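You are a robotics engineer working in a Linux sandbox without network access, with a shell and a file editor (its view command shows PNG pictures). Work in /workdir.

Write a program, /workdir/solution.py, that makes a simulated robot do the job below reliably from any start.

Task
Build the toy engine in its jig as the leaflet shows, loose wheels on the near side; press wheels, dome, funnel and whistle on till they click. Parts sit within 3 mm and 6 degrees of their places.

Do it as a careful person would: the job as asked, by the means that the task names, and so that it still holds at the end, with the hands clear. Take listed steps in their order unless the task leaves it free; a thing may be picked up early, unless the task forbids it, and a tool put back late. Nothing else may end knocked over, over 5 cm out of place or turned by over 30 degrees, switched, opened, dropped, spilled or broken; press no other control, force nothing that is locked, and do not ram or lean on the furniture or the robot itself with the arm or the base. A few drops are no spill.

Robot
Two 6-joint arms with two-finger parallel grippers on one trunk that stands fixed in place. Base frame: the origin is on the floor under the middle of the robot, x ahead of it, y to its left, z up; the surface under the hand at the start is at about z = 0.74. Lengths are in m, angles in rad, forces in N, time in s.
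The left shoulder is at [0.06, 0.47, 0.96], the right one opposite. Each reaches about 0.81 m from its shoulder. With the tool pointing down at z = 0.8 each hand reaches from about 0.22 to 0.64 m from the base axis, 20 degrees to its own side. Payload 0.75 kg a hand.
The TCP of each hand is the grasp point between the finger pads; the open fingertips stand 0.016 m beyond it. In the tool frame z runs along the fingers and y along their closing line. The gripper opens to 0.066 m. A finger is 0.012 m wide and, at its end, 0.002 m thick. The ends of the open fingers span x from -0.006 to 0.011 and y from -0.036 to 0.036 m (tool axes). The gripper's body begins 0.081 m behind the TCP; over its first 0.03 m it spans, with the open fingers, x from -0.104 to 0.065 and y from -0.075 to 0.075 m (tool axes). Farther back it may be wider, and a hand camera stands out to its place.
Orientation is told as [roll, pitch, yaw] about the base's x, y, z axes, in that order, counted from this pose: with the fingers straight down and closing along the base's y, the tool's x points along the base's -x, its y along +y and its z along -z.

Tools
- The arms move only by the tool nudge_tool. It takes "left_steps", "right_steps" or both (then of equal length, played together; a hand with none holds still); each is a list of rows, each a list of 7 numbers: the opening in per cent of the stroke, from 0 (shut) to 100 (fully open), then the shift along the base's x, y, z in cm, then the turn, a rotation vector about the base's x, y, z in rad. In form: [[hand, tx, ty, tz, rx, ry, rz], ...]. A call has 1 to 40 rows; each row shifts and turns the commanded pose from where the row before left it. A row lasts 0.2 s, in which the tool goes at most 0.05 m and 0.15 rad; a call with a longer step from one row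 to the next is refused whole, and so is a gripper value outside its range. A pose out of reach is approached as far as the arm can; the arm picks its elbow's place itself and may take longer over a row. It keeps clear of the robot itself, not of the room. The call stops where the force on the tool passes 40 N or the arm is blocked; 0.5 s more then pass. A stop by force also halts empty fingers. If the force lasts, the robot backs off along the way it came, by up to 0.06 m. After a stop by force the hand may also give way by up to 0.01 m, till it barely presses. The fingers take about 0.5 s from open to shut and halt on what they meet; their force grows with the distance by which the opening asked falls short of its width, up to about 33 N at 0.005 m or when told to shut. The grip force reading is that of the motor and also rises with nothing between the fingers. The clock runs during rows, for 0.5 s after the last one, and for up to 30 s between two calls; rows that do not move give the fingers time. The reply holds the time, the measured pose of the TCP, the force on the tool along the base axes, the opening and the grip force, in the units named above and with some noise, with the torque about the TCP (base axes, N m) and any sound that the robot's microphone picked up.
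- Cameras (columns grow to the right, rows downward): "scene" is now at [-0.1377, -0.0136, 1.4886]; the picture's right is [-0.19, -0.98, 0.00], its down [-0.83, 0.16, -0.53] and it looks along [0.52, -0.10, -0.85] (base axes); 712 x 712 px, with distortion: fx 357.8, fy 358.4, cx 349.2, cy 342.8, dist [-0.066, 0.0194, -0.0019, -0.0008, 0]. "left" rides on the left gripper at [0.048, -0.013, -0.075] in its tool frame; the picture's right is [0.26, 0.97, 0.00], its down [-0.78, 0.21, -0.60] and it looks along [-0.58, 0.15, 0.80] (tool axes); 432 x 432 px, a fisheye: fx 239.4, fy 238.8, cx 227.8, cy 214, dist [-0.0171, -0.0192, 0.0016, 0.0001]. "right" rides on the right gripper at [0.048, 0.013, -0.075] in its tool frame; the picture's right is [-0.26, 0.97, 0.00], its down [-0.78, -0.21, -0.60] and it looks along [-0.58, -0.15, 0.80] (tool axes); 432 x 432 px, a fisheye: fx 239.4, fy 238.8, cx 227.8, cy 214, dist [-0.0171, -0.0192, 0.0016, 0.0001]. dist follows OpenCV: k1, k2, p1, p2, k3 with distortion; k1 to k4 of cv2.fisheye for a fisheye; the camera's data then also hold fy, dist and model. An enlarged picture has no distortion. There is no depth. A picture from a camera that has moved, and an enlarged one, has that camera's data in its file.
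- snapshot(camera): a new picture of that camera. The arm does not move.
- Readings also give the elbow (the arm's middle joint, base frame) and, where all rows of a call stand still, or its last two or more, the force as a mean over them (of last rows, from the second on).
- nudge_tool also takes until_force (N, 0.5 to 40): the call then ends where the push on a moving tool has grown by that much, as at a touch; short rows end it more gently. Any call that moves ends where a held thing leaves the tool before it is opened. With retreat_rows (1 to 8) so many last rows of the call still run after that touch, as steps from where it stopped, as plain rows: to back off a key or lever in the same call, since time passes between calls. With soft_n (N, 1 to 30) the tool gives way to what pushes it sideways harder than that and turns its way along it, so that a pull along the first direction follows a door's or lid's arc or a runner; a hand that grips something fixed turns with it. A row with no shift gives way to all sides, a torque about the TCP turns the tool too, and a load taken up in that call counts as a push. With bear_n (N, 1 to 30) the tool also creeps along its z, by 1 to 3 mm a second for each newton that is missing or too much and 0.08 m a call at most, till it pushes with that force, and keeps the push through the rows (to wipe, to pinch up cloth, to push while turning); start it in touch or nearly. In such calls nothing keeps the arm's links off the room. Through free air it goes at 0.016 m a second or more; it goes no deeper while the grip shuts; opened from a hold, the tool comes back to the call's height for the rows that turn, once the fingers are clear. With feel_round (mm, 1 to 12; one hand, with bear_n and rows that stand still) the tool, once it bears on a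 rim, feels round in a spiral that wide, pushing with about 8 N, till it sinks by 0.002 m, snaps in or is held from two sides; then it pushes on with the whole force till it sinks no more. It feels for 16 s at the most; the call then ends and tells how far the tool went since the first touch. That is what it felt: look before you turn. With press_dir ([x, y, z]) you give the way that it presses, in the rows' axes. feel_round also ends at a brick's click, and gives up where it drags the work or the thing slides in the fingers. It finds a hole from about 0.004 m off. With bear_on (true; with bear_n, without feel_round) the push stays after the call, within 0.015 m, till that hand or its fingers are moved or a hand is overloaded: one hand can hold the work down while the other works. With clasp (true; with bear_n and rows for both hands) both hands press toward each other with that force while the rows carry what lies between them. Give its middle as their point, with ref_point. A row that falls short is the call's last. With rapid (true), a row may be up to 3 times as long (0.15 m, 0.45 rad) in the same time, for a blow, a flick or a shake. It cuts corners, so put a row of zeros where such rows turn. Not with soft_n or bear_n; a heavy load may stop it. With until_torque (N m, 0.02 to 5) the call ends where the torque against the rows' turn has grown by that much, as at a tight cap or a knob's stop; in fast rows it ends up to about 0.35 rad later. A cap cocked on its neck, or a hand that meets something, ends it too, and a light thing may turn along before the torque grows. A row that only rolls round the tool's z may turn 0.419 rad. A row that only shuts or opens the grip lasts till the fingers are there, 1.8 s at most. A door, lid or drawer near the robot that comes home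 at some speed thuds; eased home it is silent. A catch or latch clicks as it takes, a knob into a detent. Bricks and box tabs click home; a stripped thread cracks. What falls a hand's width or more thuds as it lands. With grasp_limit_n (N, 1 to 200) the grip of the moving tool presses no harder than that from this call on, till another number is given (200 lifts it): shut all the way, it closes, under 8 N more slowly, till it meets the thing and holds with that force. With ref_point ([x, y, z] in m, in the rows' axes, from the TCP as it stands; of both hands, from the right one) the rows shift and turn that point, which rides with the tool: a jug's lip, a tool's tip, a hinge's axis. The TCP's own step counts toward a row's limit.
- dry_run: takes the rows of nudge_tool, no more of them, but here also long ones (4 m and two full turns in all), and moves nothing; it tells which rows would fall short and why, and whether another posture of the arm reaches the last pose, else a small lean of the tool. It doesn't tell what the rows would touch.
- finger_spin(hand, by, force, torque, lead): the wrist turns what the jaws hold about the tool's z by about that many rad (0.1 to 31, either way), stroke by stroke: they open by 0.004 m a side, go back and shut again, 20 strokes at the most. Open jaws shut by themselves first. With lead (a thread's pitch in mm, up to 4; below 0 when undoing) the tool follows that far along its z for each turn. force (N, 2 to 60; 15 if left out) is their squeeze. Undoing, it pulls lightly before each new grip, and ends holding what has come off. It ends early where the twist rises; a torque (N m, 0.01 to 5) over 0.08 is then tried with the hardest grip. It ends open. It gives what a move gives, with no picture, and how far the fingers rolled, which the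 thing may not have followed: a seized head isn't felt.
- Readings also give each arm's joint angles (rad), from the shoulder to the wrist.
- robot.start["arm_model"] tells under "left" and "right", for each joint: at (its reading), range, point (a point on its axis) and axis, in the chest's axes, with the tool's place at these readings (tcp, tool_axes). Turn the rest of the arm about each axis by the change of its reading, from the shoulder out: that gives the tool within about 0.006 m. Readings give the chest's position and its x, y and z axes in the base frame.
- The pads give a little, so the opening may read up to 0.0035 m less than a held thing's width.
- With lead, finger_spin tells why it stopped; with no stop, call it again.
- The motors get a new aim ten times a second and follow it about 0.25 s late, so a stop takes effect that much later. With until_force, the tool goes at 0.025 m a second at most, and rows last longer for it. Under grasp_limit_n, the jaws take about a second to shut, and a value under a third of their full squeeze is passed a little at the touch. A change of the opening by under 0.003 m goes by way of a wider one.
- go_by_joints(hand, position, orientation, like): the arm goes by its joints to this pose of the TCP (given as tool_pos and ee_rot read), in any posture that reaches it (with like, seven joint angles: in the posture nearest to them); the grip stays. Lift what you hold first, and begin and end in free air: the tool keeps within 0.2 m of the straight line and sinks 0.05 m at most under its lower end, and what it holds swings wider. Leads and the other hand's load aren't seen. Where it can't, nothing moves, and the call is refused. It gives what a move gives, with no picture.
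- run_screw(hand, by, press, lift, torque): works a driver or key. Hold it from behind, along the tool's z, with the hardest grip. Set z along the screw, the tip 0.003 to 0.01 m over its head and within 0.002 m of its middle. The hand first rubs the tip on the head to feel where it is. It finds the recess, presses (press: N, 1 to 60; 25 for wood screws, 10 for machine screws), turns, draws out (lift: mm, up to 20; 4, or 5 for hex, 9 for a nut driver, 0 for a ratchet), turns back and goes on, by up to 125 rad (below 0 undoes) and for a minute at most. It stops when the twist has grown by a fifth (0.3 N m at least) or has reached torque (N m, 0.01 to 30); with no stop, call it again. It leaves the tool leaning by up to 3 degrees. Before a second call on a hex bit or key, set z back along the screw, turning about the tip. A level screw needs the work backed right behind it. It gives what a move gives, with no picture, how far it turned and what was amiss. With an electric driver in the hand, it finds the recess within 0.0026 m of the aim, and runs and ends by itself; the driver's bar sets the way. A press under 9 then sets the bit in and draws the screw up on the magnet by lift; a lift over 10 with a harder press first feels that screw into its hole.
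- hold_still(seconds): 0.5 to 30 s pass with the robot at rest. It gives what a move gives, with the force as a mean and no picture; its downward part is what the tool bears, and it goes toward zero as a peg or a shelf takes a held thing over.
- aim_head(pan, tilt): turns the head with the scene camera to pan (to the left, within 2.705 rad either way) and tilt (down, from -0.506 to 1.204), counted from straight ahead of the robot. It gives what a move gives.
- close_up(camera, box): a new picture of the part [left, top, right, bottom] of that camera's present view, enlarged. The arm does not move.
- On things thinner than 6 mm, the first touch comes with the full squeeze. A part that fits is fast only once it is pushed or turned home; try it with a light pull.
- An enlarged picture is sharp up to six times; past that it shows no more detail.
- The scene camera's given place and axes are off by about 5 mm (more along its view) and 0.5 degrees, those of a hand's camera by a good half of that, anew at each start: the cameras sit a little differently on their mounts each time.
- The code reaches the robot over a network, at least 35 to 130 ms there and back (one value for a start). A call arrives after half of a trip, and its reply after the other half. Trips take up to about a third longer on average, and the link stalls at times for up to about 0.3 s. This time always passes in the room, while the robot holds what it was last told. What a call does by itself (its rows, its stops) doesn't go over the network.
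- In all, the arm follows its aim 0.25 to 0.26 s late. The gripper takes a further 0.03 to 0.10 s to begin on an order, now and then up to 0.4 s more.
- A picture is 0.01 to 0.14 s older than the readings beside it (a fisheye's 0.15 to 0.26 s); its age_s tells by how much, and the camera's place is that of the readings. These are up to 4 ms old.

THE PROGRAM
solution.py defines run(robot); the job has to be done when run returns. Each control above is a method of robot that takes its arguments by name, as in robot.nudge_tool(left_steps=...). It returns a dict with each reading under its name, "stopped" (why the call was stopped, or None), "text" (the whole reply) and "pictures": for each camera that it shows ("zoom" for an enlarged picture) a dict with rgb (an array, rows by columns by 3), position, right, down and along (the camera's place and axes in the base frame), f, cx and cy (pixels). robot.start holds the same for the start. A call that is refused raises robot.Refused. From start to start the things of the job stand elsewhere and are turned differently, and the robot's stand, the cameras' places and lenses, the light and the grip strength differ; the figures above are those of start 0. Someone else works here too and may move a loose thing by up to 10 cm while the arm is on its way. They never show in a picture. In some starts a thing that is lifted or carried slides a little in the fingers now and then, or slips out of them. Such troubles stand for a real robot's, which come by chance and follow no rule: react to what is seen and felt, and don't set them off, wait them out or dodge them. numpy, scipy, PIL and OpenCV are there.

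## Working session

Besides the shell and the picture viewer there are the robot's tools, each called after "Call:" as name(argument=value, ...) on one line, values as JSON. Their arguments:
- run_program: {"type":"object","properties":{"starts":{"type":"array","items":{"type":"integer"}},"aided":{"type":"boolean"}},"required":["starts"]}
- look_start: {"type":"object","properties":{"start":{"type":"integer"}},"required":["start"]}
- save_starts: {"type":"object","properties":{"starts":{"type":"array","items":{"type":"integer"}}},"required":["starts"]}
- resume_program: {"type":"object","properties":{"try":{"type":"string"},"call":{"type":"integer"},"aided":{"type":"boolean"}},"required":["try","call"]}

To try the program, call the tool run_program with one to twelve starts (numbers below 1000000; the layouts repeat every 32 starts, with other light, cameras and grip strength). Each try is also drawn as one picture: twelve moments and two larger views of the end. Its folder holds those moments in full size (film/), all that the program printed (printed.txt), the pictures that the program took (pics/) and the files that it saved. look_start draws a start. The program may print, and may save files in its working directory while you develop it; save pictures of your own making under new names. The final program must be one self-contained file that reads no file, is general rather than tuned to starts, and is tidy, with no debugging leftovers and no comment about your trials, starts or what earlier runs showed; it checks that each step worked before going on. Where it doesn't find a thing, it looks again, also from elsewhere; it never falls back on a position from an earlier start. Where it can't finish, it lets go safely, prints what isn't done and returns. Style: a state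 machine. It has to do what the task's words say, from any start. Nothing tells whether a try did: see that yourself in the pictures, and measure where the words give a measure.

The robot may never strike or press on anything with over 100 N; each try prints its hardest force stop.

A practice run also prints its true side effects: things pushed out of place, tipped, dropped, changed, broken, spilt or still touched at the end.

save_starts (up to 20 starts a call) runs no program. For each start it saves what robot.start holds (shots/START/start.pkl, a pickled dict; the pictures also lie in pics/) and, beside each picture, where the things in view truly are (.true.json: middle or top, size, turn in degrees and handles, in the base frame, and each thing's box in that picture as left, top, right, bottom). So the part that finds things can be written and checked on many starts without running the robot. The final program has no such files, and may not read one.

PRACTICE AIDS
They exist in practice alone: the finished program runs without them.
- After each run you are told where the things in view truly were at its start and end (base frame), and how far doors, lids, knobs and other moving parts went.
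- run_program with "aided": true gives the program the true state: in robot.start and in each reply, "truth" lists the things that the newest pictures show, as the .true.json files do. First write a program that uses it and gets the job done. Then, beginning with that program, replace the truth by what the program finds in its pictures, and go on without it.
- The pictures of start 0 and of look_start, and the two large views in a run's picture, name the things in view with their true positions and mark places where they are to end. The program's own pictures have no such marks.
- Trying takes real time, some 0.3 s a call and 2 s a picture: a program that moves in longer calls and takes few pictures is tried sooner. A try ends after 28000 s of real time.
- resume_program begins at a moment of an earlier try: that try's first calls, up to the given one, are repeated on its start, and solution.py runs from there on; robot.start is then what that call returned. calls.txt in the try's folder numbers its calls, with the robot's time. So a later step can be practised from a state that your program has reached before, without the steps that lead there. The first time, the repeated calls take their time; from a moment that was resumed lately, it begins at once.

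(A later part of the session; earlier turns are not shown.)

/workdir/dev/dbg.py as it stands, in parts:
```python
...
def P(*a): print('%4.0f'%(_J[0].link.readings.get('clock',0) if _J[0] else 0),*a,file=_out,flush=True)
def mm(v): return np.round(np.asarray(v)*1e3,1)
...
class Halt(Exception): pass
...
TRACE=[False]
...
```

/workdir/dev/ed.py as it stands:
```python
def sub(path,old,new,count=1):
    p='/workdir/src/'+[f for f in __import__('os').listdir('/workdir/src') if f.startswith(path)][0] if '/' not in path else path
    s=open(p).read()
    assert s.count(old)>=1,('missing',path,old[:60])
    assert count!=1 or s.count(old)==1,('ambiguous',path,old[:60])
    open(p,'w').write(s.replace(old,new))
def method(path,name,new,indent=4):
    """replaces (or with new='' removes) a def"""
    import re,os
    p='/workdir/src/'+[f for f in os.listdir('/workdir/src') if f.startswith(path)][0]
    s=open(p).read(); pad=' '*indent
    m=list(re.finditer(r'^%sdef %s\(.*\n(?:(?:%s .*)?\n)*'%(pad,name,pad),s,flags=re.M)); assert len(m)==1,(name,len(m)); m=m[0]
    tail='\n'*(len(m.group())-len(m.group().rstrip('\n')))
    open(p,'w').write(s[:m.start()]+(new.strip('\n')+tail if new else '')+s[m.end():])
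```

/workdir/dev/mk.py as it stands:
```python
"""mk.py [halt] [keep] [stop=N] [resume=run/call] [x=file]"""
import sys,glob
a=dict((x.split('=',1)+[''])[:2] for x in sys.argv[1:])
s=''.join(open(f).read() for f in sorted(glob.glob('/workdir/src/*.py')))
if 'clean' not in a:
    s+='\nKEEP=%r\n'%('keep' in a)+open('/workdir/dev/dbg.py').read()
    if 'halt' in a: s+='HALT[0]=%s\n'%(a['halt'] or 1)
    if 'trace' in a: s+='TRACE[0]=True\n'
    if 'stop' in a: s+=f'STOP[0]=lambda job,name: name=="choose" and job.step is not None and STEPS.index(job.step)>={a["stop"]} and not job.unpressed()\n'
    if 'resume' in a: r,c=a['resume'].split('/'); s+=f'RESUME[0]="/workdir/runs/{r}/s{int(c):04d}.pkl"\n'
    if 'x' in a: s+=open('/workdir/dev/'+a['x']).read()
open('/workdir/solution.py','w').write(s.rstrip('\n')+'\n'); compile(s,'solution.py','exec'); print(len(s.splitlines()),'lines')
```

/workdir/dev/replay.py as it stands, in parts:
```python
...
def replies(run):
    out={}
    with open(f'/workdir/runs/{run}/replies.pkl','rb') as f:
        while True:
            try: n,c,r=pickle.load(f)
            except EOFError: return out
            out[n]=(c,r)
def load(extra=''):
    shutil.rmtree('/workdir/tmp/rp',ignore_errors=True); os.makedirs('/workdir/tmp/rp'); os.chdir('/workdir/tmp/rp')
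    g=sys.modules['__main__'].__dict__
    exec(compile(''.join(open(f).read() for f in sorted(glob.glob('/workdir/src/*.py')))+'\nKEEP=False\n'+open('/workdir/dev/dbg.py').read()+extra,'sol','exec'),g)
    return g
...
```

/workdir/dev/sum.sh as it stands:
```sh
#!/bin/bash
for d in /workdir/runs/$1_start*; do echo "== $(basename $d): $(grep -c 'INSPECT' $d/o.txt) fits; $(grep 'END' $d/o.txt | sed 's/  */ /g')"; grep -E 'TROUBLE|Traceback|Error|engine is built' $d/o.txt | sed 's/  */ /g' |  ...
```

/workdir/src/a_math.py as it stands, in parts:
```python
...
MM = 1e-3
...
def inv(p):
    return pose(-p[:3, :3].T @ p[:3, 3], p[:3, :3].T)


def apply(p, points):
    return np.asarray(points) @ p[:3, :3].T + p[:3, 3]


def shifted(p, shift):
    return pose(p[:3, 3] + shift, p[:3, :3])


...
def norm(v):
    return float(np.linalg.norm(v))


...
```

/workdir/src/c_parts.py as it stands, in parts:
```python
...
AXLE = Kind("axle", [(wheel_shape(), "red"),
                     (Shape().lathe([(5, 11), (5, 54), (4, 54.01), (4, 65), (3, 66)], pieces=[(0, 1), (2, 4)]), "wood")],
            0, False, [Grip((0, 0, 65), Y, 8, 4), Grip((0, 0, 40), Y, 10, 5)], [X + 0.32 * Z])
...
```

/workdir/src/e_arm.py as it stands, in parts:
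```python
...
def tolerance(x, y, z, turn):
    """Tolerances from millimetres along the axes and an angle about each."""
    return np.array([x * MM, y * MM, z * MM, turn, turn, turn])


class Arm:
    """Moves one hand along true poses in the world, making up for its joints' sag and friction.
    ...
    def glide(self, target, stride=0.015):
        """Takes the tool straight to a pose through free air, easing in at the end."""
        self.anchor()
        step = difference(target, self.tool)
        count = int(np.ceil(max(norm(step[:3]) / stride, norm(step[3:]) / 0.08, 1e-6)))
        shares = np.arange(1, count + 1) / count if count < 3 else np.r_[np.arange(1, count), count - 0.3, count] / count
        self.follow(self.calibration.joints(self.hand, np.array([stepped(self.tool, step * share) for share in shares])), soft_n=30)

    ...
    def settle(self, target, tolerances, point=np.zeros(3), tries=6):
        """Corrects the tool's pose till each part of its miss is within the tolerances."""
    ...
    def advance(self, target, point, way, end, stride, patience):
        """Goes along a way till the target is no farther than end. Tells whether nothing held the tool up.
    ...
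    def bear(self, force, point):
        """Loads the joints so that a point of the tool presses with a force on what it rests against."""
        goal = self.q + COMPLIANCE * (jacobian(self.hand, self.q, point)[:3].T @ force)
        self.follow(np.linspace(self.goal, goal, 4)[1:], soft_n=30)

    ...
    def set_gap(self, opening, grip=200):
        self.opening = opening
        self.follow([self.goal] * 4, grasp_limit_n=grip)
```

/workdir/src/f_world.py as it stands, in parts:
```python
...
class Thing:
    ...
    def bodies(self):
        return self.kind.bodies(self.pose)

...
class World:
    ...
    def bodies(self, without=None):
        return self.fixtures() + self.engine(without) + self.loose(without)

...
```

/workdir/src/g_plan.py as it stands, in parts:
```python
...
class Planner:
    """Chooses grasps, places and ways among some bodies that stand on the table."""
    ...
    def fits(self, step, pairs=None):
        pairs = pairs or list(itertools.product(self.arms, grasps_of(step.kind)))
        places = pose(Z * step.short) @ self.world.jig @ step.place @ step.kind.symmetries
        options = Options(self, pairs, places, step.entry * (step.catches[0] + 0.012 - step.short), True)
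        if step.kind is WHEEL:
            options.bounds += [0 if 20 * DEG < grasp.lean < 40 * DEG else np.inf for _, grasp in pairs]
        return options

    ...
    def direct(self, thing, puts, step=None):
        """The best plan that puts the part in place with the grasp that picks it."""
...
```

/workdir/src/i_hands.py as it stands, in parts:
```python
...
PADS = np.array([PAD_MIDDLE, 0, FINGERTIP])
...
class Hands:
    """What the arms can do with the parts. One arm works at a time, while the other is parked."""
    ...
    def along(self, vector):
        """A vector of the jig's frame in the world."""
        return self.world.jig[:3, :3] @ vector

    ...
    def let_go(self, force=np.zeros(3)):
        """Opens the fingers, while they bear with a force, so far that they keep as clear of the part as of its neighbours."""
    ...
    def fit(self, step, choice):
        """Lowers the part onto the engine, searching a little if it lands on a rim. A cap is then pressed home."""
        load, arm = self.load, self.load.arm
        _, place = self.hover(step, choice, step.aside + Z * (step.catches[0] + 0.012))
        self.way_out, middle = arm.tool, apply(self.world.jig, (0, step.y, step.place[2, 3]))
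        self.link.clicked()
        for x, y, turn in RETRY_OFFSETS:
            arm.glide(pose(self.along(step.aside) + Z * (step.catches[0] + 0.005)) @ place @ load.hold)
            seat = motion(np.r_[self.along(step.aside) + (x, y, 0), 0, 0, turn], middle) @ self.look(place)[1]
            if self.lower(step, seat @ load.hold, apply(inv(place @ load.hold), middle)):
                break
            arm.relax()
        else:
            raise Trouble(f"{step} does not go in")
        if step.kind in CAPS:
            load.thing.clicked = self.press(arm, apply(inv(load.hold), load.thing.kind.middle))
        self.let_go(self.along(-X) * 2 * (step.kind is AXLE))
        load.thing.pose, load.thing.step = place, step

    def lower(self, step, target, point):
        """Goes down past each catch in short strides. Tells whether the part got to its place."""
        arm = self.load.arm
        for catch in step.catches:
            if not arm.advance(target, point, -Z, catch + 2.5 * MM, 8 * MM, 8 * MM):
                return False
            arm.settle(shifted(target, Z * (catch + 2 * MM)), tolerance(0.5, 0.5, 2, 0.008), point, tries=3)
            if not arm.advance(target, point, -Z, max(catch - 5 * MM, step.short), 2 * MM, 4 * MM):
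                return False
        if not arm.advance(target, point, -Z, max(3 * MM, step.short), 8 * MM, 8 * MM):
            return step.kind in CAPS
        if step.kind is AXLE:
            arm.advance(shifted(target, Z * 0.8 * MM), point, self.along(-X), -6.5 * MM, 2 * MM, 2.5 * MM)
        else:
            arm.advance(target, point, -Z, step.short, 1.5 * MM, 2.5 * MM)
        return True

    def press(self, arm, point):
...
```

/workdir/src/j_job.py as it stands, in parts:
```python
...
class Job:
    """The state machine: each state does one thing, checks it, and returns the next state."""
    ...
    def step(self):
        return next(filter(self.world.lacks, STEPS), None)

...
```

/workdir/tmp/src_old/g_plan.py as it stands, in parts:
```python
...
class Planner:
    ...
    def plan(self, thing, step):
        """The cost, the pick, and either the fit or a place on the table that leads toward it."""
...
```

```bash
cd /workdir; for s in 5 11 2 13; do echo == $s; grep -B13 -A3 'INSPECT' runs/034_start$s/o.txt | sed 's/  */ /g; s/\[ /[/g' | awk '/^--/{if(bad)print buf; else print last; buf="";bad=0;next} /axle v/{last=$0} /False tip/{bad=1} !/engine|INSPECT|PLAN/{buf=buf "\n" $0} END{if(bad)print buf}' | sed 's/ dq.*sides/ s/' | cut -c1-130; done
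```

```text
== 5
 202 axle v30 0.84/109 True tip [-33.3 52.6 34.3] tilt 1.6
 255 axle v37 0.77/110 True tip [-33.2 1.1 33.6] tilt 0.8

 f196 pads [-26.4 -52.3 34.9] lag [2.2 0.7 0.9] s [-1 1 -1 1 -1 -1] F [-2.5, 7.8, 2.7] gap 6.4
 316 adv True n 4 end 6.0 miss [-1.3 -0. -5.3 1.6 -4.4 -3.3] lag [2.2 0.7 0.9]
 f197 pads [-27.4 -52.3 32.6] lag [2.2 1. 0.9] s [-1 1 -1 1 -1 -1] F [-2.4, 5.0, 3.3] gap 6.4
 317 adv True n 1 end 3.0 miss [-0.3 -0. -2.9 -0.7 -5.6 -2.7] lag [2.2 1. 0.9]
 f198 pads [-29. -52.5 31. ] lag [2.5 0.7 0.8] s [-1 1 1 1 -1 -1] F [0.2, -0.6, 2.2] gap 6.4
 f199 pads [-29.4 -52.4 31. ] lag [4.1 0.9 1.2] s [-1 -1 1 1 -1 -1] F [4.4, -7.8, -4.2] gap 6.4
 f200 pads [-29.4 -51.6 30.9] lag [6.1 1.5 1.6] s [-1 -1 1 1 -1 -1] F [5.7, -8.1, -4.0] gap 6.4
 320 adv False n 3 end -6.5 miss [1.8 -0.6 -0.7 -3.8 3.8 -0.3] lag [6. 1.5 1.5]
 f201 pads [-29.5 -51.7 31. ] lag [1.5 0.9 0.7] s [1 1 -1 1 -1 1] F [-2.0, 4.0, 2.1] gap 6.4
 321 bear [-2. 0.01 0. ] moved [-0.1 -0. 0.1] F [-2.0, 4.0, 2.1]
 f202 pads [-29.3 -51.8 31.2] lag [1.6 0.7 0.8] s [1 1 -1 1 -1 1] F [0.8, -3.0, 0.1] gap 24.5
 323 gap 24.9 -> 24.5
 f203 pads [-52.2 -52.2 54.9] lag [-1.3 -0.4 2.8] s [-1 -1 1 -1 1 1] F [3.2, -7.4, -4.3] gap 24.5
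 326 axle v46 0.29/111 False tip [-34. -52. 33.] tilt 0.0
 326 TROUBLE the axle at -52 mm does not sit in its place
 395 axle v61 0.72/108 True tip [-33.5 -52.7 34.6] tilt 2.1

 447 bore v81 0.39/184 False tip in wheel [0.1 0.3 0.9] in jig [-33.3 -0.1 35. ]
 f313 pads [-36.3 0.2 31.7] lag [-0.8 -1. -1.8] s [1 1 -1 1 -1 1] F [-1.2, 1.5, 1.0] gap 41.2
 449 bore v83 0.34/208 False tip in wheel [0.4 -0.3 2.3] in jig [-33.3 -0.1 35. ]
 f317 pads [-34.7 0.8 31.5] lag [-1. -0.1 -2.2] s [1 1 -1 1 -1 1] F [-2.1, 3.0, 2.7] gap 41.2
 452 bore v85 0.27/239 False tip in wheel [0.4 -1. 3.9] in jig [-33.3 -0.1 35. ]
 f321 pads [-33.1 0.4 31.7] lag [-0.6 -0.1 -1.6] s [1 1 -1 1 -1 1] F [-2.1, 2.7, 2.4] gap 41.2
 f322 pads [-31.5 0.2 31.9] lag [-0.4 -0.1 -0.8] s [1 1 -1 1 1 -1] F [-1.7, 3.8, 2.4] gap 41.2
 f323 pads [-30.1 0.3 30.9] lag [-0.3 0.1 -0.7] s [1 1 -1 1 1 -1] F [-1.8, 4.5, 2.8] gap 41.2
 f324 pads [-29.3 0.1 30.2] lag [-0.9 0.4 -1. ] s [1 1 -1 1 1 -1] F [-1.5, 4.8, 1.4] gap 41.2
 f325 pads [-29.7 0.8 30. ] lag [-0.4 0.7 -0.2] s [1 -1 1 -1 -1 1] F [1.4, -2.5, -2.0] gap 41.2
 f326 pads [-29.6 0.9 30.3] lag [-0.3 0.8 0. ] s [1 -1 1 -1 -1 1] F [-0.6, 1.2, 0.3] gap 58.0
 459 gap 58.3 -> 58.0
 f327 pads [-55.6 0.5 39.7] lag [-1.9 -0.3 -8.3] s [-1 -1 1 -1 1 1] F [2.6, -5.7, -4.8] gap 58.0
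 461 locate wheel v86 0.88/56 True [1. -0.5 -0.4 0. 0. 0. ]
== 11

 188 adv True n 4 end 6.0 miss [0.6 -0.1 -5.3 0. 1.2 -2.5] lag [-0.1 0.3 -1.4]
 f88 pads [-27.9 51.7 34.3] lag [0. 0.8 -0.2] s [-1 1 -1 1 -1 -1] F [-2.0, 3.6, 2.6] gap 6.2
 f89 pads [-27.9 51.6 32.5] lag [-0.1 0.9 -0.8] s [-1 1 -1 1 -1 -1] F [-2.6, 6.0, 3.2] gap 6.2
 190 adv True n 2 end 3.0 miss [0.3 -0.1 -2.3 -3.3 -2.5 -0.3] lag [-0.1 0.9 -0.8]
 f90 pads [-28.4 50.8 32.2] lag [1.3 0.1 -0.2] s [-1 1 1 1 1 -1] F [-0.2, 0.2, 0.9] gap 6.2
 f91 pads [-29.4 51.1 31.7] lag [2.3 -0. 0.1] s [-1 -1 1 1 -1 -1] F [3.5, -5.2, -4.3] gap 6.2
 f92 pads [-30. 52.2 31.6] lag [3.7 0.7 0.4] s [-1 -1 1 1 1 -1] F [6.0, -8.1, -6.0] gap 6.2
 192 adv False n 3 end -6.5 miss [2.5 -0.7 -0.7 -3. 0.9 1.3] lag [3.7 0.8 0.4]
 f93 pads [-29.5 51.1 32.2] lag [1.7 -0.6 1.2] s [1 1 -1 1 -1 -1] F [-0.8, 1.2, 2.5] gap 6.2
 193 bear [-2. 0. 0.] moved [0.5 -1. 0.7] F [-0.8, 1.2, 2.5]
 f94 pads [-29.9 50.3 31.4] lag [1.3 -1.4 0.3] s [1 1 -1 1 -1 -1] F [-1.5, 1.2, 2.2] gap 24.4
 195 gap 24.9 -> 24.4
 f95 pads [-51.7 52.6 51.3] lag [-0.8 0.8 -2. ] s [-1 -1 1 -1 1 1] F [2.7, -5.1, -3.8] gap 24.4
 198 axle v30 0.34/112 False tip [-34. 52. 33.] tilt 0.0
 198 TROUBLE the axle at +52 mm does not sit in its place

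 f143 pads [-28.6 50.7 37.5] lag [0.4 0.4 0.8] s [-1 1 -1 1 -1 -1] F [-1.9, 1.8, 2.1] gap 6.8
 f144 pads [-29. 51.3 35.4] lag [0.3 0.4 -0.2] s [-1 1 -1 1 1 1] F [-0.6, 4.2, 2.3] gap 6.8
 257 adv True n 5 end 6.0 miss [-0.1 0.6 -5. -2.1 0.8 6.8] lag [0.3 0.4 -0.1]
 f145 pads [-29.5 51.8 33.4] lag [-0.2 0.6 -0.2] s [-1 1 -1 1 1 -1] F [-1.6, 2.8, 2.9] gap 6.8
 258 adv True n 1 end 3.0 miss [0.5 -0.2 -3. 0.8 0.6 -0.5] lag [-0.1 0.6 -0.1]
 f146 pads [-30.4 51.5 32.3] lag [0.9 0.4 0.2] s [-1 1 1 1 1 -1] F [0.8, -1.5, 1.6] gap 6.8
 f147 pads [-30.6 51.9 32. ] lag [2.7 0.5 0.5] s [-1 -1 1 1 -1 -1] F [4.6, -5.8, -5.1] gap 6.8
 259 adv False n 2 end -6.5 miss [1.6 -0.2 -0.9 2.5 2.7 -0.8] lag [2.7 0.5 0.5]
 f148 pads [-30.2 51.5 32.4] lag [1.5 0. 0.9] s [1 1 -1 1 -1 1] F [-0.5, 2.4, 2.5] gap 6.8
 260 bear [-2. 0. 0.] moved [0.4 -0.4 0.4] F [-0.5, 2.4, 2.5]
 f149 pads [-31.2 52.2 31.3] lag [0.5 0.8 -0.2] s [1 1 -1 1 -1 1] F [-2.1, 2.9, 2.2] gap 22.7
 262 gap 22.3 -> 22.7
 f150 pads [-51.3 50.6 52.4] lag [-0.1 -0.8 -1.4] s [-1 -1 1 -1 1 1] F [2.3, -4.9, -4.5] gap 22.7
 264 axle v45 0.27/106 False tip [-34. 52. 33.] tilt 0.0
 264 TROUBLE the axle at +52 mm does not sit in its place
== 2
 308 axle v40 0.74/119 True tip [-34. 51.7 33.2] tilt 0.6
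 374 axle v48 0.71/115 True tip [-34.7 0.1 33.7] tilt 1.5

 f225 pads [-26.8 -53.2 37.4] lag [-0.4 1.3 -0.9] s [1 1 -1 -1 -1 -1] F [-2.0, 6.6, 2.5] gap 6.5
 f226 pads [-26.4 -52.8 34.7] lag [-0.2 1.4 -1.5] s [1 1 -1 1 -1 -1] F [-2.0, 7.4, 3.3] gap 6.5
 420 adv True n 3 end 6.0 miss [-0.5 -0.3 -6. 2.5 -4. -3. ] lag [-0.1 1.4 -1.5]
 f227 pads [-25.8 -52.2 31.9] lag [0.2 1.7 -1.4] s [1 1 -1 1 -1 -1] F [-2.7, 6.4, 3.2] gap 6.5
 421 adv True n 1 end 3.0 miss [-1.1 -0.8 -3.3 -0.7 0.3 -2.9] lag [0.2 1.6 -1.3]
 f228 pads [-26.8 -52.7 30.5] lag [1.2 1.6 -1.2] s [-1 1 1 1 -1 -1] F [-0.3, 2.5, 2.2] gap 6.5
 f229 pads [-27.3 -52.8 30.1] lag [2.7 1.7 -0.6] s [-1 1 1 1 -1 -1] F [1.6, -0.9, 1.7] gap 6.5
 422 adv False n 2 end -6.5 miss [0.4 -0.2 -0.7 1.6 1. -3.3] lag [2.7 1.7 -0.6]
 f230 pads [-27.7 -52.5 29.6] lag [1.1 1. -0.1] s [1 1 1 1 -1 -1] F [0.4, -2.0, 1.6] gap 6.5
 423 bear [-2. 0. 0.] moved [-0.4 0.3 -0.6] F [0.4, -2.0, 1.6]
 f231 pads [-27.6 -52.1 28.6] lag [1.3 1.4 -1. ] s [1 1 1 1 -1 -1] F [-0.6, 0.3, 2.3] gap 20.3
 425 gap 19.7 -> 20.3
 f232 pads [-50.5 -54.6 50.6] lag [-1.3 -1.9 0. ] s [-1 -1 1 -1 1 -1] F [3.0, -8.4, -4.9] gap 20.3
 427 axle v55 0.21/112 False tip [-34. -52. 33.] tilt 0.0
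 427 TROUBLE the axle at -52 mm does not sit in its place

 578 bore v86 0.34/214 False tip in wheel [-0.1 -0.4 0.9] in jig [-33.4 0.3 34.9]
 f316 pads [-35.9 1.2 31.5] lag [-0.2 1.4 -0.9] s [1 1 -1 1 -1 1] F [-2.3, 5.5, 2.3] gap 42.0
 580 bore v88 0.38/237 False tip in wheel [0.5 -0.1 2.7] in jig [-33.4 0.3 34.9]
 f320 pads [-34.1 0.6 31.9] lag [-0.3 1.1 -0.8] s [1 1 -1 1 -1 1] F [-2.4, 5.8, 2.9] gap 42.0
 583 bore v90 0.30/210 False tip in wheel [-0. 0.1 4.7] in jig [-33.4 0.3 34.9]
 f324 pads [-32.4 0.3 32.6] lag [0.2 0.7 0.2] s [1 1 -1 1 1 -1] F [-1.1, 4.4, 2.3] gap 42.0
 f325 pads [-31.4 0.2 31.4] lag [0.2 0.3 0.2] s [1 1 -1 1 1 -1] F [-1.5, 4.3, 2.4] gap 42.0
 f326 pads [-30.7 1.2 30.6] lag [-0.2 0.9 -0.2] s [1 1 -1 1 1 -1] F [-2.0, 5.8, 3.0] gap 42.0
 f327 pads [-28.4 1.2 30.3] lag [0.3 1.5 -0.5] s [1 1 -1 1 1 -1] F [-2.5, 5.5, 3.9] gap 42.0
 f328 pads [-28.5 1.5 30.6] lag [-0.1 0.2 0.2] s [1 -1 1 -1 1 1] F [1.5, -8.2, -5.3] gap 42.0
 f329 pads [-28.2 2. 31. ] lag [0.2 0.7 0.6] s [1 -1 1 -1 1 1] F [1.2, -7.4, -4.7] gap 62.8
 589 gap 63.4 -> 62.8
 f330 pads [-52.3 -3.8 46.7] lag [0.4 -0.6 -1. ] s [-1 -1 1 -1 1 1] F [2.0, -7.6, -5.8] gap 62.8
 592 locate wheel v91 0.89/44 True [1.5 -0.2 -0.9 0. 0. 0. ]
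== 13
 205 axle v30 0.82/107 True tip [-33.6 52.9 33. ] tilt 0.4
 262 axle v37 0.78/103 True tip [-33.5 1.1 35.2] tilt 2.7
 318 axle v44 0.85/105 True tip [-33.4 -51.8 34.7] tilt 2.2

 370 bore v66 0.29/160 False tip in wheel [0.2 -0.2 0.2] in jig [-32.9 1.1 36. ]
 f249 pads [-37. -0.6 36. ] lag [1.4 1.5 -1.6] s [1 1 -1 -1 -1 1] F [-1.9, 8.1, 1.8] gap 42.0
 372 bore v68 0.28/173 False tip in wheel [-2.4 1.5 2. ] in jig [-32.9 1.1 36. ]
 f253 pads [-35.4 -0. 36. ] lag [3. 0.6 0.8] s [1 1 -1 -1 1 1] F [0.2, 0.1, 1.0] gap 42.0
 375 bore v70 0.39/172 False tip in wheel [-2.1 0.8 3.3] in jig [-32.9 1.1 36. ]
 f257 pads [-34.8 0.6 34.8] lag [2.3 1.4 0.6] s [1 1 -1 1 1 -1] F [-1.8, 5.5, 3.3] gap 42.0
 f258 pads [-32.1 1. 32.1] lag [2.7 2.5 -0.9] s [1 1 -1 1 1 -1] F [-2.8, 7.1, 2.6] gap 42.0
 f259 pads [-30.7 -0. 33. ] lag [3.1 2.5 -0.3] s [-1 1 -1 1 1 -1] F [-1.7, 7.1, 1.7] gap 42.0
 f260 pads [-30.2 -0.3 31.3] lag [2.5 2.4 -0.2] s [-1 1 -1 1 1 -1] F [-2.0, 8.8, 2.9] gap 42.0
 f261 pads [-27.7 1.5 31. ] lag [2.4 1.9 -0.4] s [1 -1 1 1 -1 -1] F [4.2, -10.5, -6.0] gap 42.0
 f262 pads [-27.7 1.6 31.4] lag [2.5 1.9 0. ] s [1 -1 1 1 -1 -1] F [-1.2, 5.2, 0.5] gap 55.8
 382 gap 55.7 -> 55.8
 f263 pads [-56.1 2.5 36.7] lag [-4.3 1.2 -12.3] s [-1 -1 1 -1 1 -1] F [2.6, -8.1, -5.0] gap 55.8
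 384 locate wheel v71 0.94/55 True [1.6 -0.6 -0.5 0. 0. 0. ]

 431 bore v85 0.29/164 False tip in wheel [-0.6 -0.9 2. ] in jig [-32.5 52.9 35.5]
 f302 pads [-34.5 51.9 32.5] lag [1.2 -0.4 -0.7] s [-1 1 -1 -1 1 -1] F [-1.2, -4.1, 1.4] gap 41.1
 433 bore v87 0.22/189 False tip in wheel [0.4 0.4 2.9] in jig [-32.5 52.9 35.5]
 f306 pads [-34.2 51.3 32.1] lag [-0.3 -1.4 -1.2] s [-1 1 -1 1 -1 -1] F [-3.1, -6.7, 1.7] gap 41.1
 435 bore v89 0.23/159 False tip in wheel [0.4 0.3 3.6] in jig [-32.5 52.9 35.5]
 f310 pads [-32.8 52.1 32.5] lag [-0.1 -0.7 -0.4] s [-1 1 -1 -1 -1 1] F [-1.9, -5.8, 2.6] gap 41.1
 f311 pads [-30.3 51.9 33.6] lag [0.9 -0.1 1.4] s [-1 1 -1 -1 1 1] F [-1.3, -1.8, 2.5] gap 41.1
 f312 pads [-29.8 51.9 32. ] lag [1.2 0.6 2.1] s [1 1 -1 -1 1 1] F [-0.2, -1.2, 2.6] gap 41.1
 f313 pads [-30.1 51.2 30.4] lag [-0.1 0.7 1.7] s [1 1 -1 -1 1 1] F [-1.2, -4.7, 3.9] gap 41.1
 f314 pads [-30.5 51.5 30.4] lag [-0.5 0.3 -0.1] s [1 -1 1 -1 -1 1] F [3.7, 9.2, -4.7] gap 41.1
 f315 pads [-30.4 51. 30.7] lag [-0.3 -0.2 0.2] s [1 -1 1 -1 -1 1] F [-1.9, -3.0, 0.6] gap 50.3
 442 gap 50.6 -> 50.3
 f316 pads [-54.5 52.7 36.6] lag [0. -3.3 -11.2] s [1 -1 1 1 1 1] F [1.9, 8.6, -5.3] gap 50.3
 445 locate wheel v90 0.93/52 True [1.3 -0.8 -0.2 0. 0. 0. ]

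 533 bore v110 0.29/171 False tip in wheel [0.5 -0.2 1.5] in jig [-32.3 -52.1 36.2]
 f390 pads [-35.3 -52.5 33. ] lag [-0.5 0.6 -0.4] s [-1 1 -1 -1 -1 -1] F [-2.0, -3.2, 3.4] gap 41.3
 535 bore v112 0.31/195 False tip in wheel [0.5 0.1 2.5] in jig [-32.3 -52.1 36.2]
 f394 pads [-33.6 -52.7 33.2] lag [-0.8 0.3 -0.6] s [-1 1 -1 -1 -1 -1] F [-2.7, -2.5, 1.7] gap 41.3
 538 bore v114 0.22/212 False tip in wheel [0.3 0.3 4.3] in jig [-32.3 -52.1 36.2]
 f398 pads [-31.5 -52.4 33.4] lag [0.3 0.5 0.2] s [-1 1 -1 -1 1 1] F [-2.0, -4.6, 2.2] gap 41.3
 f399 pads [-31.6 -52.5 31.2] lag [-0.2 0.4 -0.6] s [1 1 -1 -1 1 1] F [-1.5, -3.0, 2.6] gap 41.3
 f400 pads [-30.1 -52.5 31.8] lag [-0.1 0.1 -0.3] s [1 1 -1 -1 1 1] F [-1.3, -2.8, 2.7] gap 41.3
 f401 pads [-28.9 -52. 31.1] lag [0.3 0.2 -0.1] s [1 1 -1 -1 1 1] F [-1.1, -3.1, 2.6] gap 41.3
 f402 pads [-28.7 -51.9 31.4] lag [0.3 0.1 0.2] s [1 1 -1 -1 1 1] F [0.4, -3.0, 3.3] gap 41.3
 f403 pads [-28.3 -52.3 31.3] lag [0.7 -0.3 0.1] s [1 1 -1 -1 1 1] F [-0.1, -0.9, 0.6] gap 51.1
 545 gap 50.6 -> 51.1
 f404 pads [-52.9 -52.1 50. ] lag [-0.2 -0.3 0.7] s [1 -1 1 1 1 -1] F [2.9, 5.4, -5.5] gap 51.1
 547 locate wheel v115 1.00/51 True [1.3 -0.1 -1.7 0. 0. 0. ]
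 547 PRESS call 406 real 467
```

```bash
cd /workdir; python3 - <<'E'
import sys; sys.path.insert(0,'dev')
from replay import replies
R=replies('034_start5')
for n in list(range(193,207)):
    c,r=R[n]; t=r.get('truth')
    print(n,c,list(r['pictures']),None if t is None else [(x['centre'],x.get('tilt')) for x in t if 'axle' in x['name']])
print(t[0])
E
```

```text
193 nudge_tool [] [([0.428, 0.103, 0.774], 88), ([0.428, 0.051, 0.773], 89), ([0.429, -0.001, 0.783], 90)]
194 nudge_tool [] [([0.428, 0.103, 0.774], 88), ([0.428, 0.051, 0.773], 89), ([0.43, -0.002, 0.781], 90)]
195 nudge_tool [] [([0.428, 0.103, 0.774], 88), ([0.428, 0.051, 0.773], 89), ([0.431, -0.002, 0.78], 90)]
196 nudge_tool [] [([0.428, 0.103, 0.774], 88), ([0.428, 0.051, 0.773], 89), ([0.431, -0.002, 0.778], 90)]
197 nudge_tool [] [([0.428, 0.103, 0.774], 88), ([0.428, 0.051, 0.773], 89), ([0.43, -0.002, 0.776], 90)]
198 nudge_tool [] [([0.428, 0.102, 0.774], 88), ([0.428, 0.051, 0.773], 89), ([0.428, -0.002, 0.774], 90)]
199 nudge_tool [] [([0.428, 0.102, 0.774], 88), ([0.428, 0.051, 0.773], 89), ([0.428, -0.002, 0.774], 90)]
200 nudge_tool [] [([0.428, 0.102, 0.774], 88), ([0.428, 0.05, 0.773], 89), ([0.428, -0.001, 0.774], 90)]
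201 nudge_tool [] [([0.428, 0.102, 0.774], 88), ([0.428, 0.05, 0.773], 89), ([0.428, -0.002, 0.774], 90)]
202 nudge_tool [] [([0.428, 0.102, 0.774], 88), ([0.428, 0.05, 0.773], 89), ([0.506, 0.002, 0.773], 0)]
203 nudge_tool [] [([0.428, 0.102, 0.774], 88), ([0.428, 0.05, 0.773], 89), ([0.506, 0.002, 0.773], 0)]
204 hold_still [] [([0.428, 0.102, 0.774], 88), ([0.428, 0.05, 0.773], 89), ([0.506, 0.002, 0.773], 0)]
205 snapshot ['left'] [([0.428, 0.102, 0.774], 88), ([0.428, 0.05, 0.773], 89), ([0.506, 0.002, 0.773], 0)]
206 nudge_tool [] [([0.428, 0.102, 0.774], 88), ([0.428, 0.05, 0.773], 89), ([0.506, 0.002, 0.773], 0)]
{'name': 'wheeled axle', 'centre': [0.428, 0.102, 0.774], 'size': [0.044, 0.044, 0.066], 'yaw': -80.0, 'tilt': 88, 'foot_top_z': [0.747, 0.801]}
```

```bash
cd /workdir; cat > tmp/t.py <<'E'
import sys; sys.path.insert(0,'dev')
from replay import replies
import glob
for run in sys.argv[1:]:
    R=replies(run); ns=sorted(R)
    for a,b in zip(ns,ns[1:]):
        ra,rb=R[a][1],R[b][1]
        if 'left_finger_gap' in ra and 'left_finger_gap' in rb and .004<ra['left_finger_gap']<.0095 and rb['left_finger_gap']>.0105:
            ax=[x for x in ra['truth'] if 'axle' in x['name']]; p=ra['left_tool_pos']
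            k=min(range(len(ax)),key=lambda k:abs(ax[k]['centre'][1]-p[1])+abs(ax[k]['centre'][0]-p[0]))
            print(run,b,[([int(v*1e3) for v in x['centre']],x['tilt']) for n in (a-1,a,b,b+1) for x in [x for x in R[n][1]['truth'] if 'axle' in x['name']][k:k+1]],ra['left_force'],rb['left_force'])
E
python3 tmp/t.py 033_start5 034_start5 034_start11 034_start2 034_start13
```

```text
033_start5 104 [([428, 102, 773], 90), ([428, 102, 773], 90), ([429, 102, 774], 87), ([429, 103, 774], 87)] [0.5, -3.7, -3.7] [0.7, 0.5, -0.2]
033_start5 150 [([428, 50, 773], 90), ([428, 50, 773], 90), ([429, 51, 774], 86), ([429, 51, 774], 86)] [-2.3, 5.8, 2.2] [-0.8, 2.8, 1.1]
033_start5 203 [([428, -1, 773], 90), ([429, -1, 774], 90), ([502, -2, 773], 0), ([502, -2, 773], 0)] [1.0, -2.9, -3.2] [1.2, -3.7, -4.2]
034_start5 94 [([428, 102, 774], 90), ([428, 102, 775], 90), ([428, 102, 773], 89), ([428, 102, 773], 89)] [1.7, -2.5, -5.2] [-0.2, 0.0, 0.2]
034_start5 139 [([428, 51, 773], 90), ([428, 51, 773], 90), ([428, 51, 773], 89), ([428, 51, 773], 89)] [2.8, -6.0, -3.8] [-1.1, 1.9, 0.6]
034_start5 202 [([428, -1, 774], 90), ([428, -2, 774], 90), ([506, 2, 773], 0), ([506, 2, 773], 0)] [-2.0, 4.0, 2.1] [0.8, -3.0, 0.1]
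034_start11 94 [([428, 102, 775], 90), ([429, 101, 775], 91), ([495, 97, 773], 0), ([495, 97, 773], 0)] [-0.8, 1.2, 2.5] [-1.5, 1.2, 2.2]
034_start11 149 [([428, 102, 774], 90), ([428, 101, 775], 90), ([464, 103, 779], 25), ([464, 103, 779], 25)] [-0.5, 2.4, 2.5] [-2.1, 2.9, 2.2]
034_start11 208 [([428, 50, 773], 90), ([428, 50, 773], 90), ([428, 50, 774], 88), ([428, 50, 774], 88)] [2.2, -5.6, -4.0] [1.4, -5.3, -2.8]
034_start2 133 [([429, 101, 773], 90), ([429, 101, 773], 90), ([429, 101, 773], 90), ([429, 101, 773], 90)] [-1.2, 4.3, 5.0] [-0.6, 1.8, 2.7]
034_start2 187 [([429, 49, 774], 90), ([428, 50, 773], 90), ([428, 49, 773], 89), ([428, 49, 773], 89)] [-0.7, 3.4, 2.5] [-1.7, 6.0, 2.7]
034_start2 231 [([430, -3, 774], 90), ([430, -3, 773], 90), ([454, -4, 778], 39), ([454, -4, 778], 39)] [0.4, -2.0, 1.6] [-0.6, 0.3, 2.3]
034_start13 101 [([428, 3, 773], 90), ([428, 3, 773], 90), ([428, 3, 773], 90), ([428, 3, 773], 90)] [-2.3, 3.3, 3.8] [1.0, -1.5, -0.3]
034_start13 149 [([428, -49, 773], 90), ([428, -49, 773], 90), ([429, -49, 774], 88), ([429, -49, 774], 88)] [-3.2, 8.7, 2.8] [-1.6, 4.9, 0.5]
034_start13 193 [([428, -101, 773], 90), ([428, -101, 773], 90), ([428, -101, 774], 88), ([428, -101, 774], 88)] [0.9, -3.7, 3.1] [0.6, -2.1, 0.0]
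```

```bash
cd /workdir; cat > tmp/e.py <<'E'
import sys; sys.path.insert(0,'/workdir/dev')
from ed import *
sub('i','''        if step.kind is AXLE:
            arm.advance(shifted(target, Z * 0.8 * MM), point, self.along(-X), -6.5 * MM, 2 * MM, 2.5 * MM)
        else:
            arm.advance(target, point, -Z, step.short, 1.5 * MM, 2.5 * MM)
        return True
''','''        arm.advance(target, point, -Z, step.short or -2 * MM, 1.5 * MM, 2 * MM)
        if step.kind is AXLE:
            arm.advance(shifted(arm.tool, -Z * 0.2 * MM), point, self.along(-X), -7 * MM, 1.5 * MM, 3 * MM)
        return True
''')
sub('i','self.let_go(self.along(-X) * 2 * (step.kind is AXLE))','self.let_go(self.along(-2 * X - Z) * (step.kind is AXLE))')
E
python3 tmp/e.py; cat > dev/x1.py <<'E'
_k=[0]; _only=[None]
def AX(): 
    j=_J[0]; p=apply(j.world.jig,(0,j.plan.step.y,.033)); t=[x for x in j.link.readings['truth'] if 'axle' in x['name']]
    x=min(t,key=lambda x:norm(np.array(x['centre'])[:2]-p[:2]-(.02,0))); return '%d,%d,%d/%d'%(*[round(v*1e3) for v in x['centre']],x['tilt'])
_sg=Arm.set_gap
def _set_gap(s,opening,grip=200):
    if _J[0].plan and _J[0].plan.step and .004<s.gap<.0095 and opening>.0105:
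        k=_k[0]%2; _k[0]+=1; log=[AX()]
        if k==1: _sg(s,0,2); log+=[AX(),'gap %.1f'%(s.gap*1e3)]
        _sg(s,opening,grip); P('RELEASE',k,_J[0].plan.step,*log,'>',AX())
    else: _sg(s,opening,grip)
Arm.set_gap=_set_gap
_in=Hands.inspect
def _inspect(s,thing):
    _in(s,thing)
    if _k[0]%4: thing.step=None; _only[0]=thing
    else: _only[0]=None
Hands.inspect=_inspect
_ps=plan_step
def plan_step(world,arms,step):
    t=_only[0]
    if t in world.things:
        pl=Planner(world,arms,world.bodies(t)); p=pl.direct(t,pl.fits(step),step)
        if p: return p
    return _ps(world,arms,step)
plan_ahead=lambda *a:None
Job.SETBACKS_A_STEP=20
E
python3 dev/mk.py halt=8 keep trace stop=3 x=x1.py
```

```text
2363 lines
```

Call:
run_program(starts=[5,11,2], aided=true)

```text
start 5: the program ran to its end; ended at 504 s after 379 calls; force stops 0; side effects: none; picture: runs/035_start5/film.png
truly, at the start (base frame, m): wheeled axle middle [0.278, 0.414, 0.773], turned -28.0 degrees; walnut keeper middle [0.596, 0.196, 0.749], turned 84.0 degrees; wheeled axle middle [0.232, 0.303, 0.773], turned -97.0 degrees; walnut keeper middle [0.347, 0.292, 0.749], turned 25.0 degrees; wheeled axle middle [0.498, 0.184, 0.773], turned 42.0 degrees; walnut keeper middle [0.247, 0.163, 0.749], turned -153.0 degrees; yellow buffer beam middle [0.595, 0.28, 0.75], turned 6.0 degrees; yellow buffer beam middle [0.255, 0.096, 0.75], turned -30.0 degrees; walnut footplate middle [0.34, 0.071, 0.745], turned -83.0 degrees; green boiler middle [0.58, -0.105, 0.762], turned -90.0 degrees; black smokebox middle [0.313, -0.252, 0.762], turned -66.0 degrees; blue cab middle [0.429, -0.333, 0.773], turned -97.0 degrees; white cab roof middle [0.565, 0.077, 0.745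], turned 39.0 degrees; loose red wheel middle [0.422, 0.281, 0.746], turned -44.0 degrees; loose red wheel middle [0.397, 0.362, 0.746], turned 59.0 degrees; loose red wheel middle [0.257, 0.495, 0.746], turned 179.0 degrees
truly, at the end (base frame, m): wheeled axle middle [0.43, 0.101, 0.773], turned -90.0 degrees; walnut keeper middle [0.596, 0.196, 0.749], turned 84.0 degrees; wheeled axle middle [0.48, 0.099, 0.773], turned -34.0 degrees; walnut keeper middle [0.347, 0.292, 0.749], turned 25.0 degrees; wheeled axle middle [0.428, -0.003, 0.774], turned -92.0 degrees; walnut keeper middle [0.247, 0.163, 0.749], turned -153.0 degrees; yellow buffer beam middle [0.595, 0.28, 0.75], turned 6.0 degrees; yellow buffer beam middle [0.255, 0.096, 0.75], turned -30.0 degrees; walnut footplate middle [0.34, 0.071, 0.745], turned -83.0 degrees; green boiler middle [0.58, -0.105, 0.762], turned -90.0 degrees; black smokebox middle [0.313, -0.252, 0.762], turned -66.0 degrees; blue cab middle [0.429, -0.333, 0.773], turned -97.0 degrees; white cab roof middle [0.565, 0.077, 0.745], turned 39.0 degrees; loose red wheel middle [0.422, 0.281, 0.746], turned -44.0 degrees; loose red wheel middle [0.397, 0.362, 0.746], turned 59.0 degrees; loose red wheel middle [0.257, 0.495, 0.746], turned 179.0 degrees
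Setback: the axle at +52 mm does not sit in its place.
Setback: the axle at +52 mm does not sit in its place.
Setback: the axle at +0 mm does not sit in its place.
Setback: the axle is not where it was.
Setback: there is no way to fit the axle at -52 mm.
Setback: there is no way to fit the axle at -52 mm.
Setback: there is no way to fit the axle at -52 mm.
Setback: there is no way to fit the axle at -52 mm.

start 11: the program ran to its end; ended at 370 s after 249 calls; force stops 1, the hardest at 58 N; side effects: en axle1 is still touched; picture: runs/035_start11/film.png
truly, at the start (base frame, m): wheeled axle middle [0.569, 0.152, 0.773], turned -45.0 degrees; walnut keeper middle [0.408, 0.356, 0.749], turned -76.0 degrees; wheeled axle middle [0.51, 0.43, 0.773], turned 5.0 degrees; walnut keeper middle [0.483, 0.221, 0.749], turned 180.0 degrees; wheeled axle middle [0.316, 0.269, 0.773], turned 99.0 degrees; walnut keeper middle [0.568, 0.373, 0.749], turned 158.0 degrees; yellow buffer beam middle [0.314, 0.369, 0.75], turned -167.0 degrees; yellow buffer beam middle [0.28, 0.162, 0.75], turned 108.0 degrees; walnut footplate middle [0.272, -0.005, 0.745], turned -87.0 degrees; green boiler middle [0.625, -0.17, 0.762], turned 119.0 degrees; black smokebox middle [0.577, -0.334, 0.762], turned 72.0 degrees; blue cab middle [0.594, -0.048, 0.773], turned -7.0 degrees; white cab roof middle [0.521, -0.157, 0.745], turned 1.0 degrees; loose red wheel middle [0.398, 0.267, 0.746], turned -104.0 degrees; loose red wheel middle [0.487, 0.3, 0.746], turned -89.0 degrees; loose red wheel middle [0.313, 0.511, 0.746], turned 5.0 degrees
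truly, at the end (base frame, m): wheeled axle middle [0.428, 0.498, 0.811], turned -105.0 degrees; walnut keeper middle [0.408, 0.356, 0.749], turned -76.0 degrees; wheeled axle middle [0.432, 0.1, 0.788], turned 91.0 degrees; walnut keeper middle [0.483, 0.221, 0.749], turned 180.0 degrees; wheeled axle middle [0.463, 0.103, 0.77], turned 122.0 degrees; walnut keeper middle [0.568, 0.373, 0.749], turned 158.0 degrees; yellow buffer beam middle [0.314, 0.369, 0.75], turned -167.0 degrees; yellow buffer beam middle [0.28, 0.162, 0.75], turned 108.0 degrees; walnut footplate middle [0.272, -0.005, 0.745], turned -87.0 degrees; green boiler middle [0.625, -0.17, 0.762], turned 119.0 degrees; black smokebox middle [0.577, -0.334, 0.762], turned 72.0 degrees; blue cab middle [0.594, -0.048, 0.773], turned -7.0 degrees; white cab roof middle [0.521, -0.157, 0.745], turned 1.0 degrees; loose red wheel middle [0.398, 0.267, 0.746], turned -104.0 degrees; loose red wheel middle [0.487, 0.3, 0.746], turned -89.0 degrees; loose red wheel middle [0.313, 0.511, 0.746], turned 5.0 degrees
Setback: the axle at +52 mm does not sit in its place.
Setback: the axle at +0 mm does not sit in its place.
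Setback: the axle is not in the fingers as it was.
Setback: the left arm was stopped: stopped in row 5 (left hand): the force on the tool passed its limit at 58 N (the readings are from after the stop); the commanded pose is now the measured one.
Setback: there is no place to put the axle down.
Setback: there is no place to put the axle down.
Setback: there is no place to put the axle down.
Setback: there is no place to put the axle down.

start 2: the program ran to its end; ended at 678 s after 384 calls; force stops 0; side effects: none; picture: runs/035_start2/film.png
truly, at the start (base frame, m): wheeled axle middle [0.457, 0.4, 0.773], turned 84.0 degrees; walnut keeper middle [0.491, 0.021, 0.749], turned -24.0 degrees; wheeled axle middle [0.237, 0.131, 0.773], turned 111.0 degrees; walnut keeper middle [0.35, 0.175, 0.749], turned 2.0 degrees; wheeled axle middle [0.608, 0.422, 0.773], turned 151.0 degrees; walnut keeper middle [0.245, 0.276, 0.749], turned -30.0 degrees; yellow buffer beam middle [0.511, 0.128, 0.75], turned -133.0 degrees; yellow buffer beam middle [0.439, 0.504, 0.75], turned -76.0 degrees; walnut footplate middle [0.35, -0.026, 0.745], turned 87.0 degrees; green boiler middle [0.519, -0.059, 0.762], turned -2.0 degrees; black smokebox middle [0.432, -0.339, 0.762], turned 95.0 degrees; blue cab middle [0.286, -0.398, 0.773], turned 4.0 degrees; white cab roof middle [0.557, -0.368, 0.745], turned -17.0 degrees; loose red wheel middle [0.626, 0.309, 0.746], turned -55.0 degrees; loose red wheel middle [0.359, 0.344, 0.746], turned 138.0 degrees; loose red wheel middle [0.331, 0.454, 0.746], turned -172.0 degrees
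truly, at the end (base frame, m): wheeled axle middle [0.461, 0.104, 0.778], turned 52.0 degrees; walnut keeper middle [0.491, 0.021, 0.749], turned -24.0 degrees; wheeled axle middle [0.502, 0.098, 0.773], turned 100.0 degrees; walnut keeper middle [0.35, 0.175, 0.749], turned 2.0 degrees; wheeled axle middle [0.608, 0.422, 0.773], turned 151.0 degrees; walnut keeper middle [0.245, 0.276, 0.749], turned -30.0 degrees; yellow buffer beam middle [0.512, 0.129, 0.75], turned -132.0 degrees; yellow buffer beam middle [0.439, 0.504, 0.75], turned -76.0 degrees; walnut footplate middle [0.35, -0.026, 0.745], turned 87.0 degrees; green boiler middle [0.519, -0.059, 0.762], turned -2.0 degrees; black smokebox middle [0.432, -0.339, 0.762], turned 95.0 degrees; blue cab middle [0.286, -0.398, 0.773], turned 4.0 degrees; white cab roof middle [0.557, -0.368, 0.745], turned -17.0 degrees; loose red wheel middle [0.359, 0.344, 0.746], turned 138.0 degrees; loose red wheel middle [0.331, 0.454, 0.746], turned -172.0 degrees; yellow dome middle [0.456, -0.217, 0.752], turned 58.0 degrees
Setback: the axle at +52 mm does not sit in its place.
Setback: the axle at +52 mm does not sit in its place.
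Setback: the axle is not where it was.
Setback: the axle is not where it was.
Setback: the axle is not where it was.
Setback: the axle is not where it was.
Setback: the axle is not where it was.
Setback: the axle is not where it was.
```

```bash
cd /workdir; grep -hE 'RELEASE|TROUBLE|Error|END' runs/035_start*/o.txt | cut -c1-150
```

```text
 187 RELEASE 0 the axle at +52 mm 429,101,773/90 > 430,101,775/83
 246 RELEASE 1 the axle at +52 mm 467,105,774/62 467,105,774/62 gap 7.5 > 463,104,771/70
 248 TROUBLE the axle at +52 mm does not sit in its place
 313 RELEASE 0 the axle at +0 mm 430,49,773/90 > 493,47,773/0
 316 TROUBLE the axle at +0 mm does not sit in its place
 355 TROUBLE the axle is not in the fingers as it was
 370 TROUBLE the left arm was stopped: stopped in row 5 (left hand): the force on the tool passed its limit at 58 N (the readings are from after the s
 370 TROUBLE there is no place to put the axle down
 370 TROUBLE there is no place to put the axle down
 370 TROUBLE there is no place to put the axle down
 370 TROUBLE there is no place to put the axle down
 370 END calls 249 views 67 real 351 cpu 50
 288 RELEASE 0 the axle at +52 mm 430,101,773/90 > 498,99,773/0
 290 TROUBLE the axle at +52 mm does not sit in its place
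 461 RELEASE 1 the axle at +52 mm 428,101,773/90 428,101,773/90 gap 7.5 > 428,101,774/88
 515 RELEASE 0 the axle at +52 mm 429,103,774/91 > 461,104,778/26
 517 TROUBLE the axle at +52 mm does not sit in its place
 545 TROUBLE the axle is not where it was
 571 TROUBLE the axle is not where it was
 599 TROUBLE the axle is not where it was
 626 TROUBLE the axle is not where it was
 650 TROUBLE the axle is not where it was
 677 TROUBLE the axle is not where it was
 677 END calls 384 views 122 real 585 cpu 91
 200 RELEASE 0 the axle at +52 mm 429,101,774/90 > 496,96,773/0
 202 TROUBLE the axle at +52 mm does not sit in its place
 264 RELEASE 1 the axle at +52 mm 429,101,774/91 430,101,775/90 gap 7.1 > 462,105,779/25
 266 TROUBLE the axle at +52 mm does not sit in its place
 331 RELEASE 0 the axle at +0 mm 431,49,773/90 > 462,105,778/25
 334 TROUBLE the axle at +0 mm does not sit in its place
 403 RELEASE 1 the axle at +52 mm 430,101,773/91 430,101,773/91 gap 7.4 > 430,101,773/91
 466 RELEASE 0 the axle at -52 mm 428,-2,773/90 > 428,-3,774/88
 473 TROUBLE the axle is not where it was
 480 TROUBLE there is no way to fit the axle at -52 mm
 480 TROUBLE there is no way to fit the axle at -52 mm
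 480 TROUBLE there is no way to fit the axle at -52 mm
 480 TROUBLE there is no way to fit the axle at -52 mm
 480 END calls 379 views 112 real 531 cpu 84
```

```bash
cd /workdir; cat > tmp/e.py <<'E'
import sys; sys.path.insert(0,'/workdir/dev')
from ed import *
sub('i','''        arm.advance(target, point, -Z, step.short or -2 * MM, 1.5 * MM, 2 * MM)
        if step.kind is AXLE:
            arm.advance(shifted(arm.tool, -Z * 0.2 * MM), point, self.along(-X), -7 * MM, 1.5 * MM, 3 * MM)
        return True
''','''        if step.kind is not AXLE:
            arm.advance(target, point, -Z, step.short or -1.5 * MM, 1.5 * MM, 2.5 * MM)
        return True
''')
E
python3 tmp/e.py; cat > dev/x1.py <<'E'
def AX(): 
    j=_J[0]; p=apply(j.world.jig,(0,j.plan.step.y,.033)); t=[x for x in j.link.readings['truth'] if 'axle' in x['name']]
    x=min(t,key=lambda x:norm(np.array(x['centre'])[:2]-p[:2]-(.02,0))); return (round(x['centre'][0]*1e3),round(x['centre'][2]*1e3),x['tilt'])
def _let_go(s,force=0):
    arm=s.load.arm; rnd=np.random.default_rng(1); TRACE[0]=False; J=inv(s.world.jig); home=arm.tool
    pad=lambda: mm(apply(J@arm.tool,PADS))
    for n in range(24):
        k=n%4; F,g=[((5,3),0),((5,3),2),((4,2.5),1),((6,4),4)][k]; log=[AX(),pad()]
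        for _ in range(3): arm.bear(s.along(-X*F[0]-Z*F[1]),PADS); log+=[pad()[::2]]
        log+=[AX()]; at=arm.tool
        if g: arm.set_gap(0,g); log+=[AX(),pad()[::2]]
        arm.set_gap(.02); a=AX(); P('RELEASE',k,*log,'>',a)
        if a[2]<80: raise Halt()
        t=shifted(home,s.along(-X*2.5*MM+Z*(-3*MM+.05*np.radians(90-a[2])))); arm.glide(shifted(t,Z*.004)); arm.settle(t,tolerance(.5,.6,.5,.02),PADS); arm.set_gap(0)
        arm.glide(shifted(home,Z*.003)); arm.settle(shifted(home,rnd.uniform(-1,1,3)*(1,.3,.7)*MM),tolerance(.7,.6,.7,.02),PADS,3)
    raise Halt()
Hands.let_go=_let_go
plan_ahead=lambda *a:None
E
python3 dev/mk.py halt=3 stop=3 x=x1.py
```

```text
2352 lines
```

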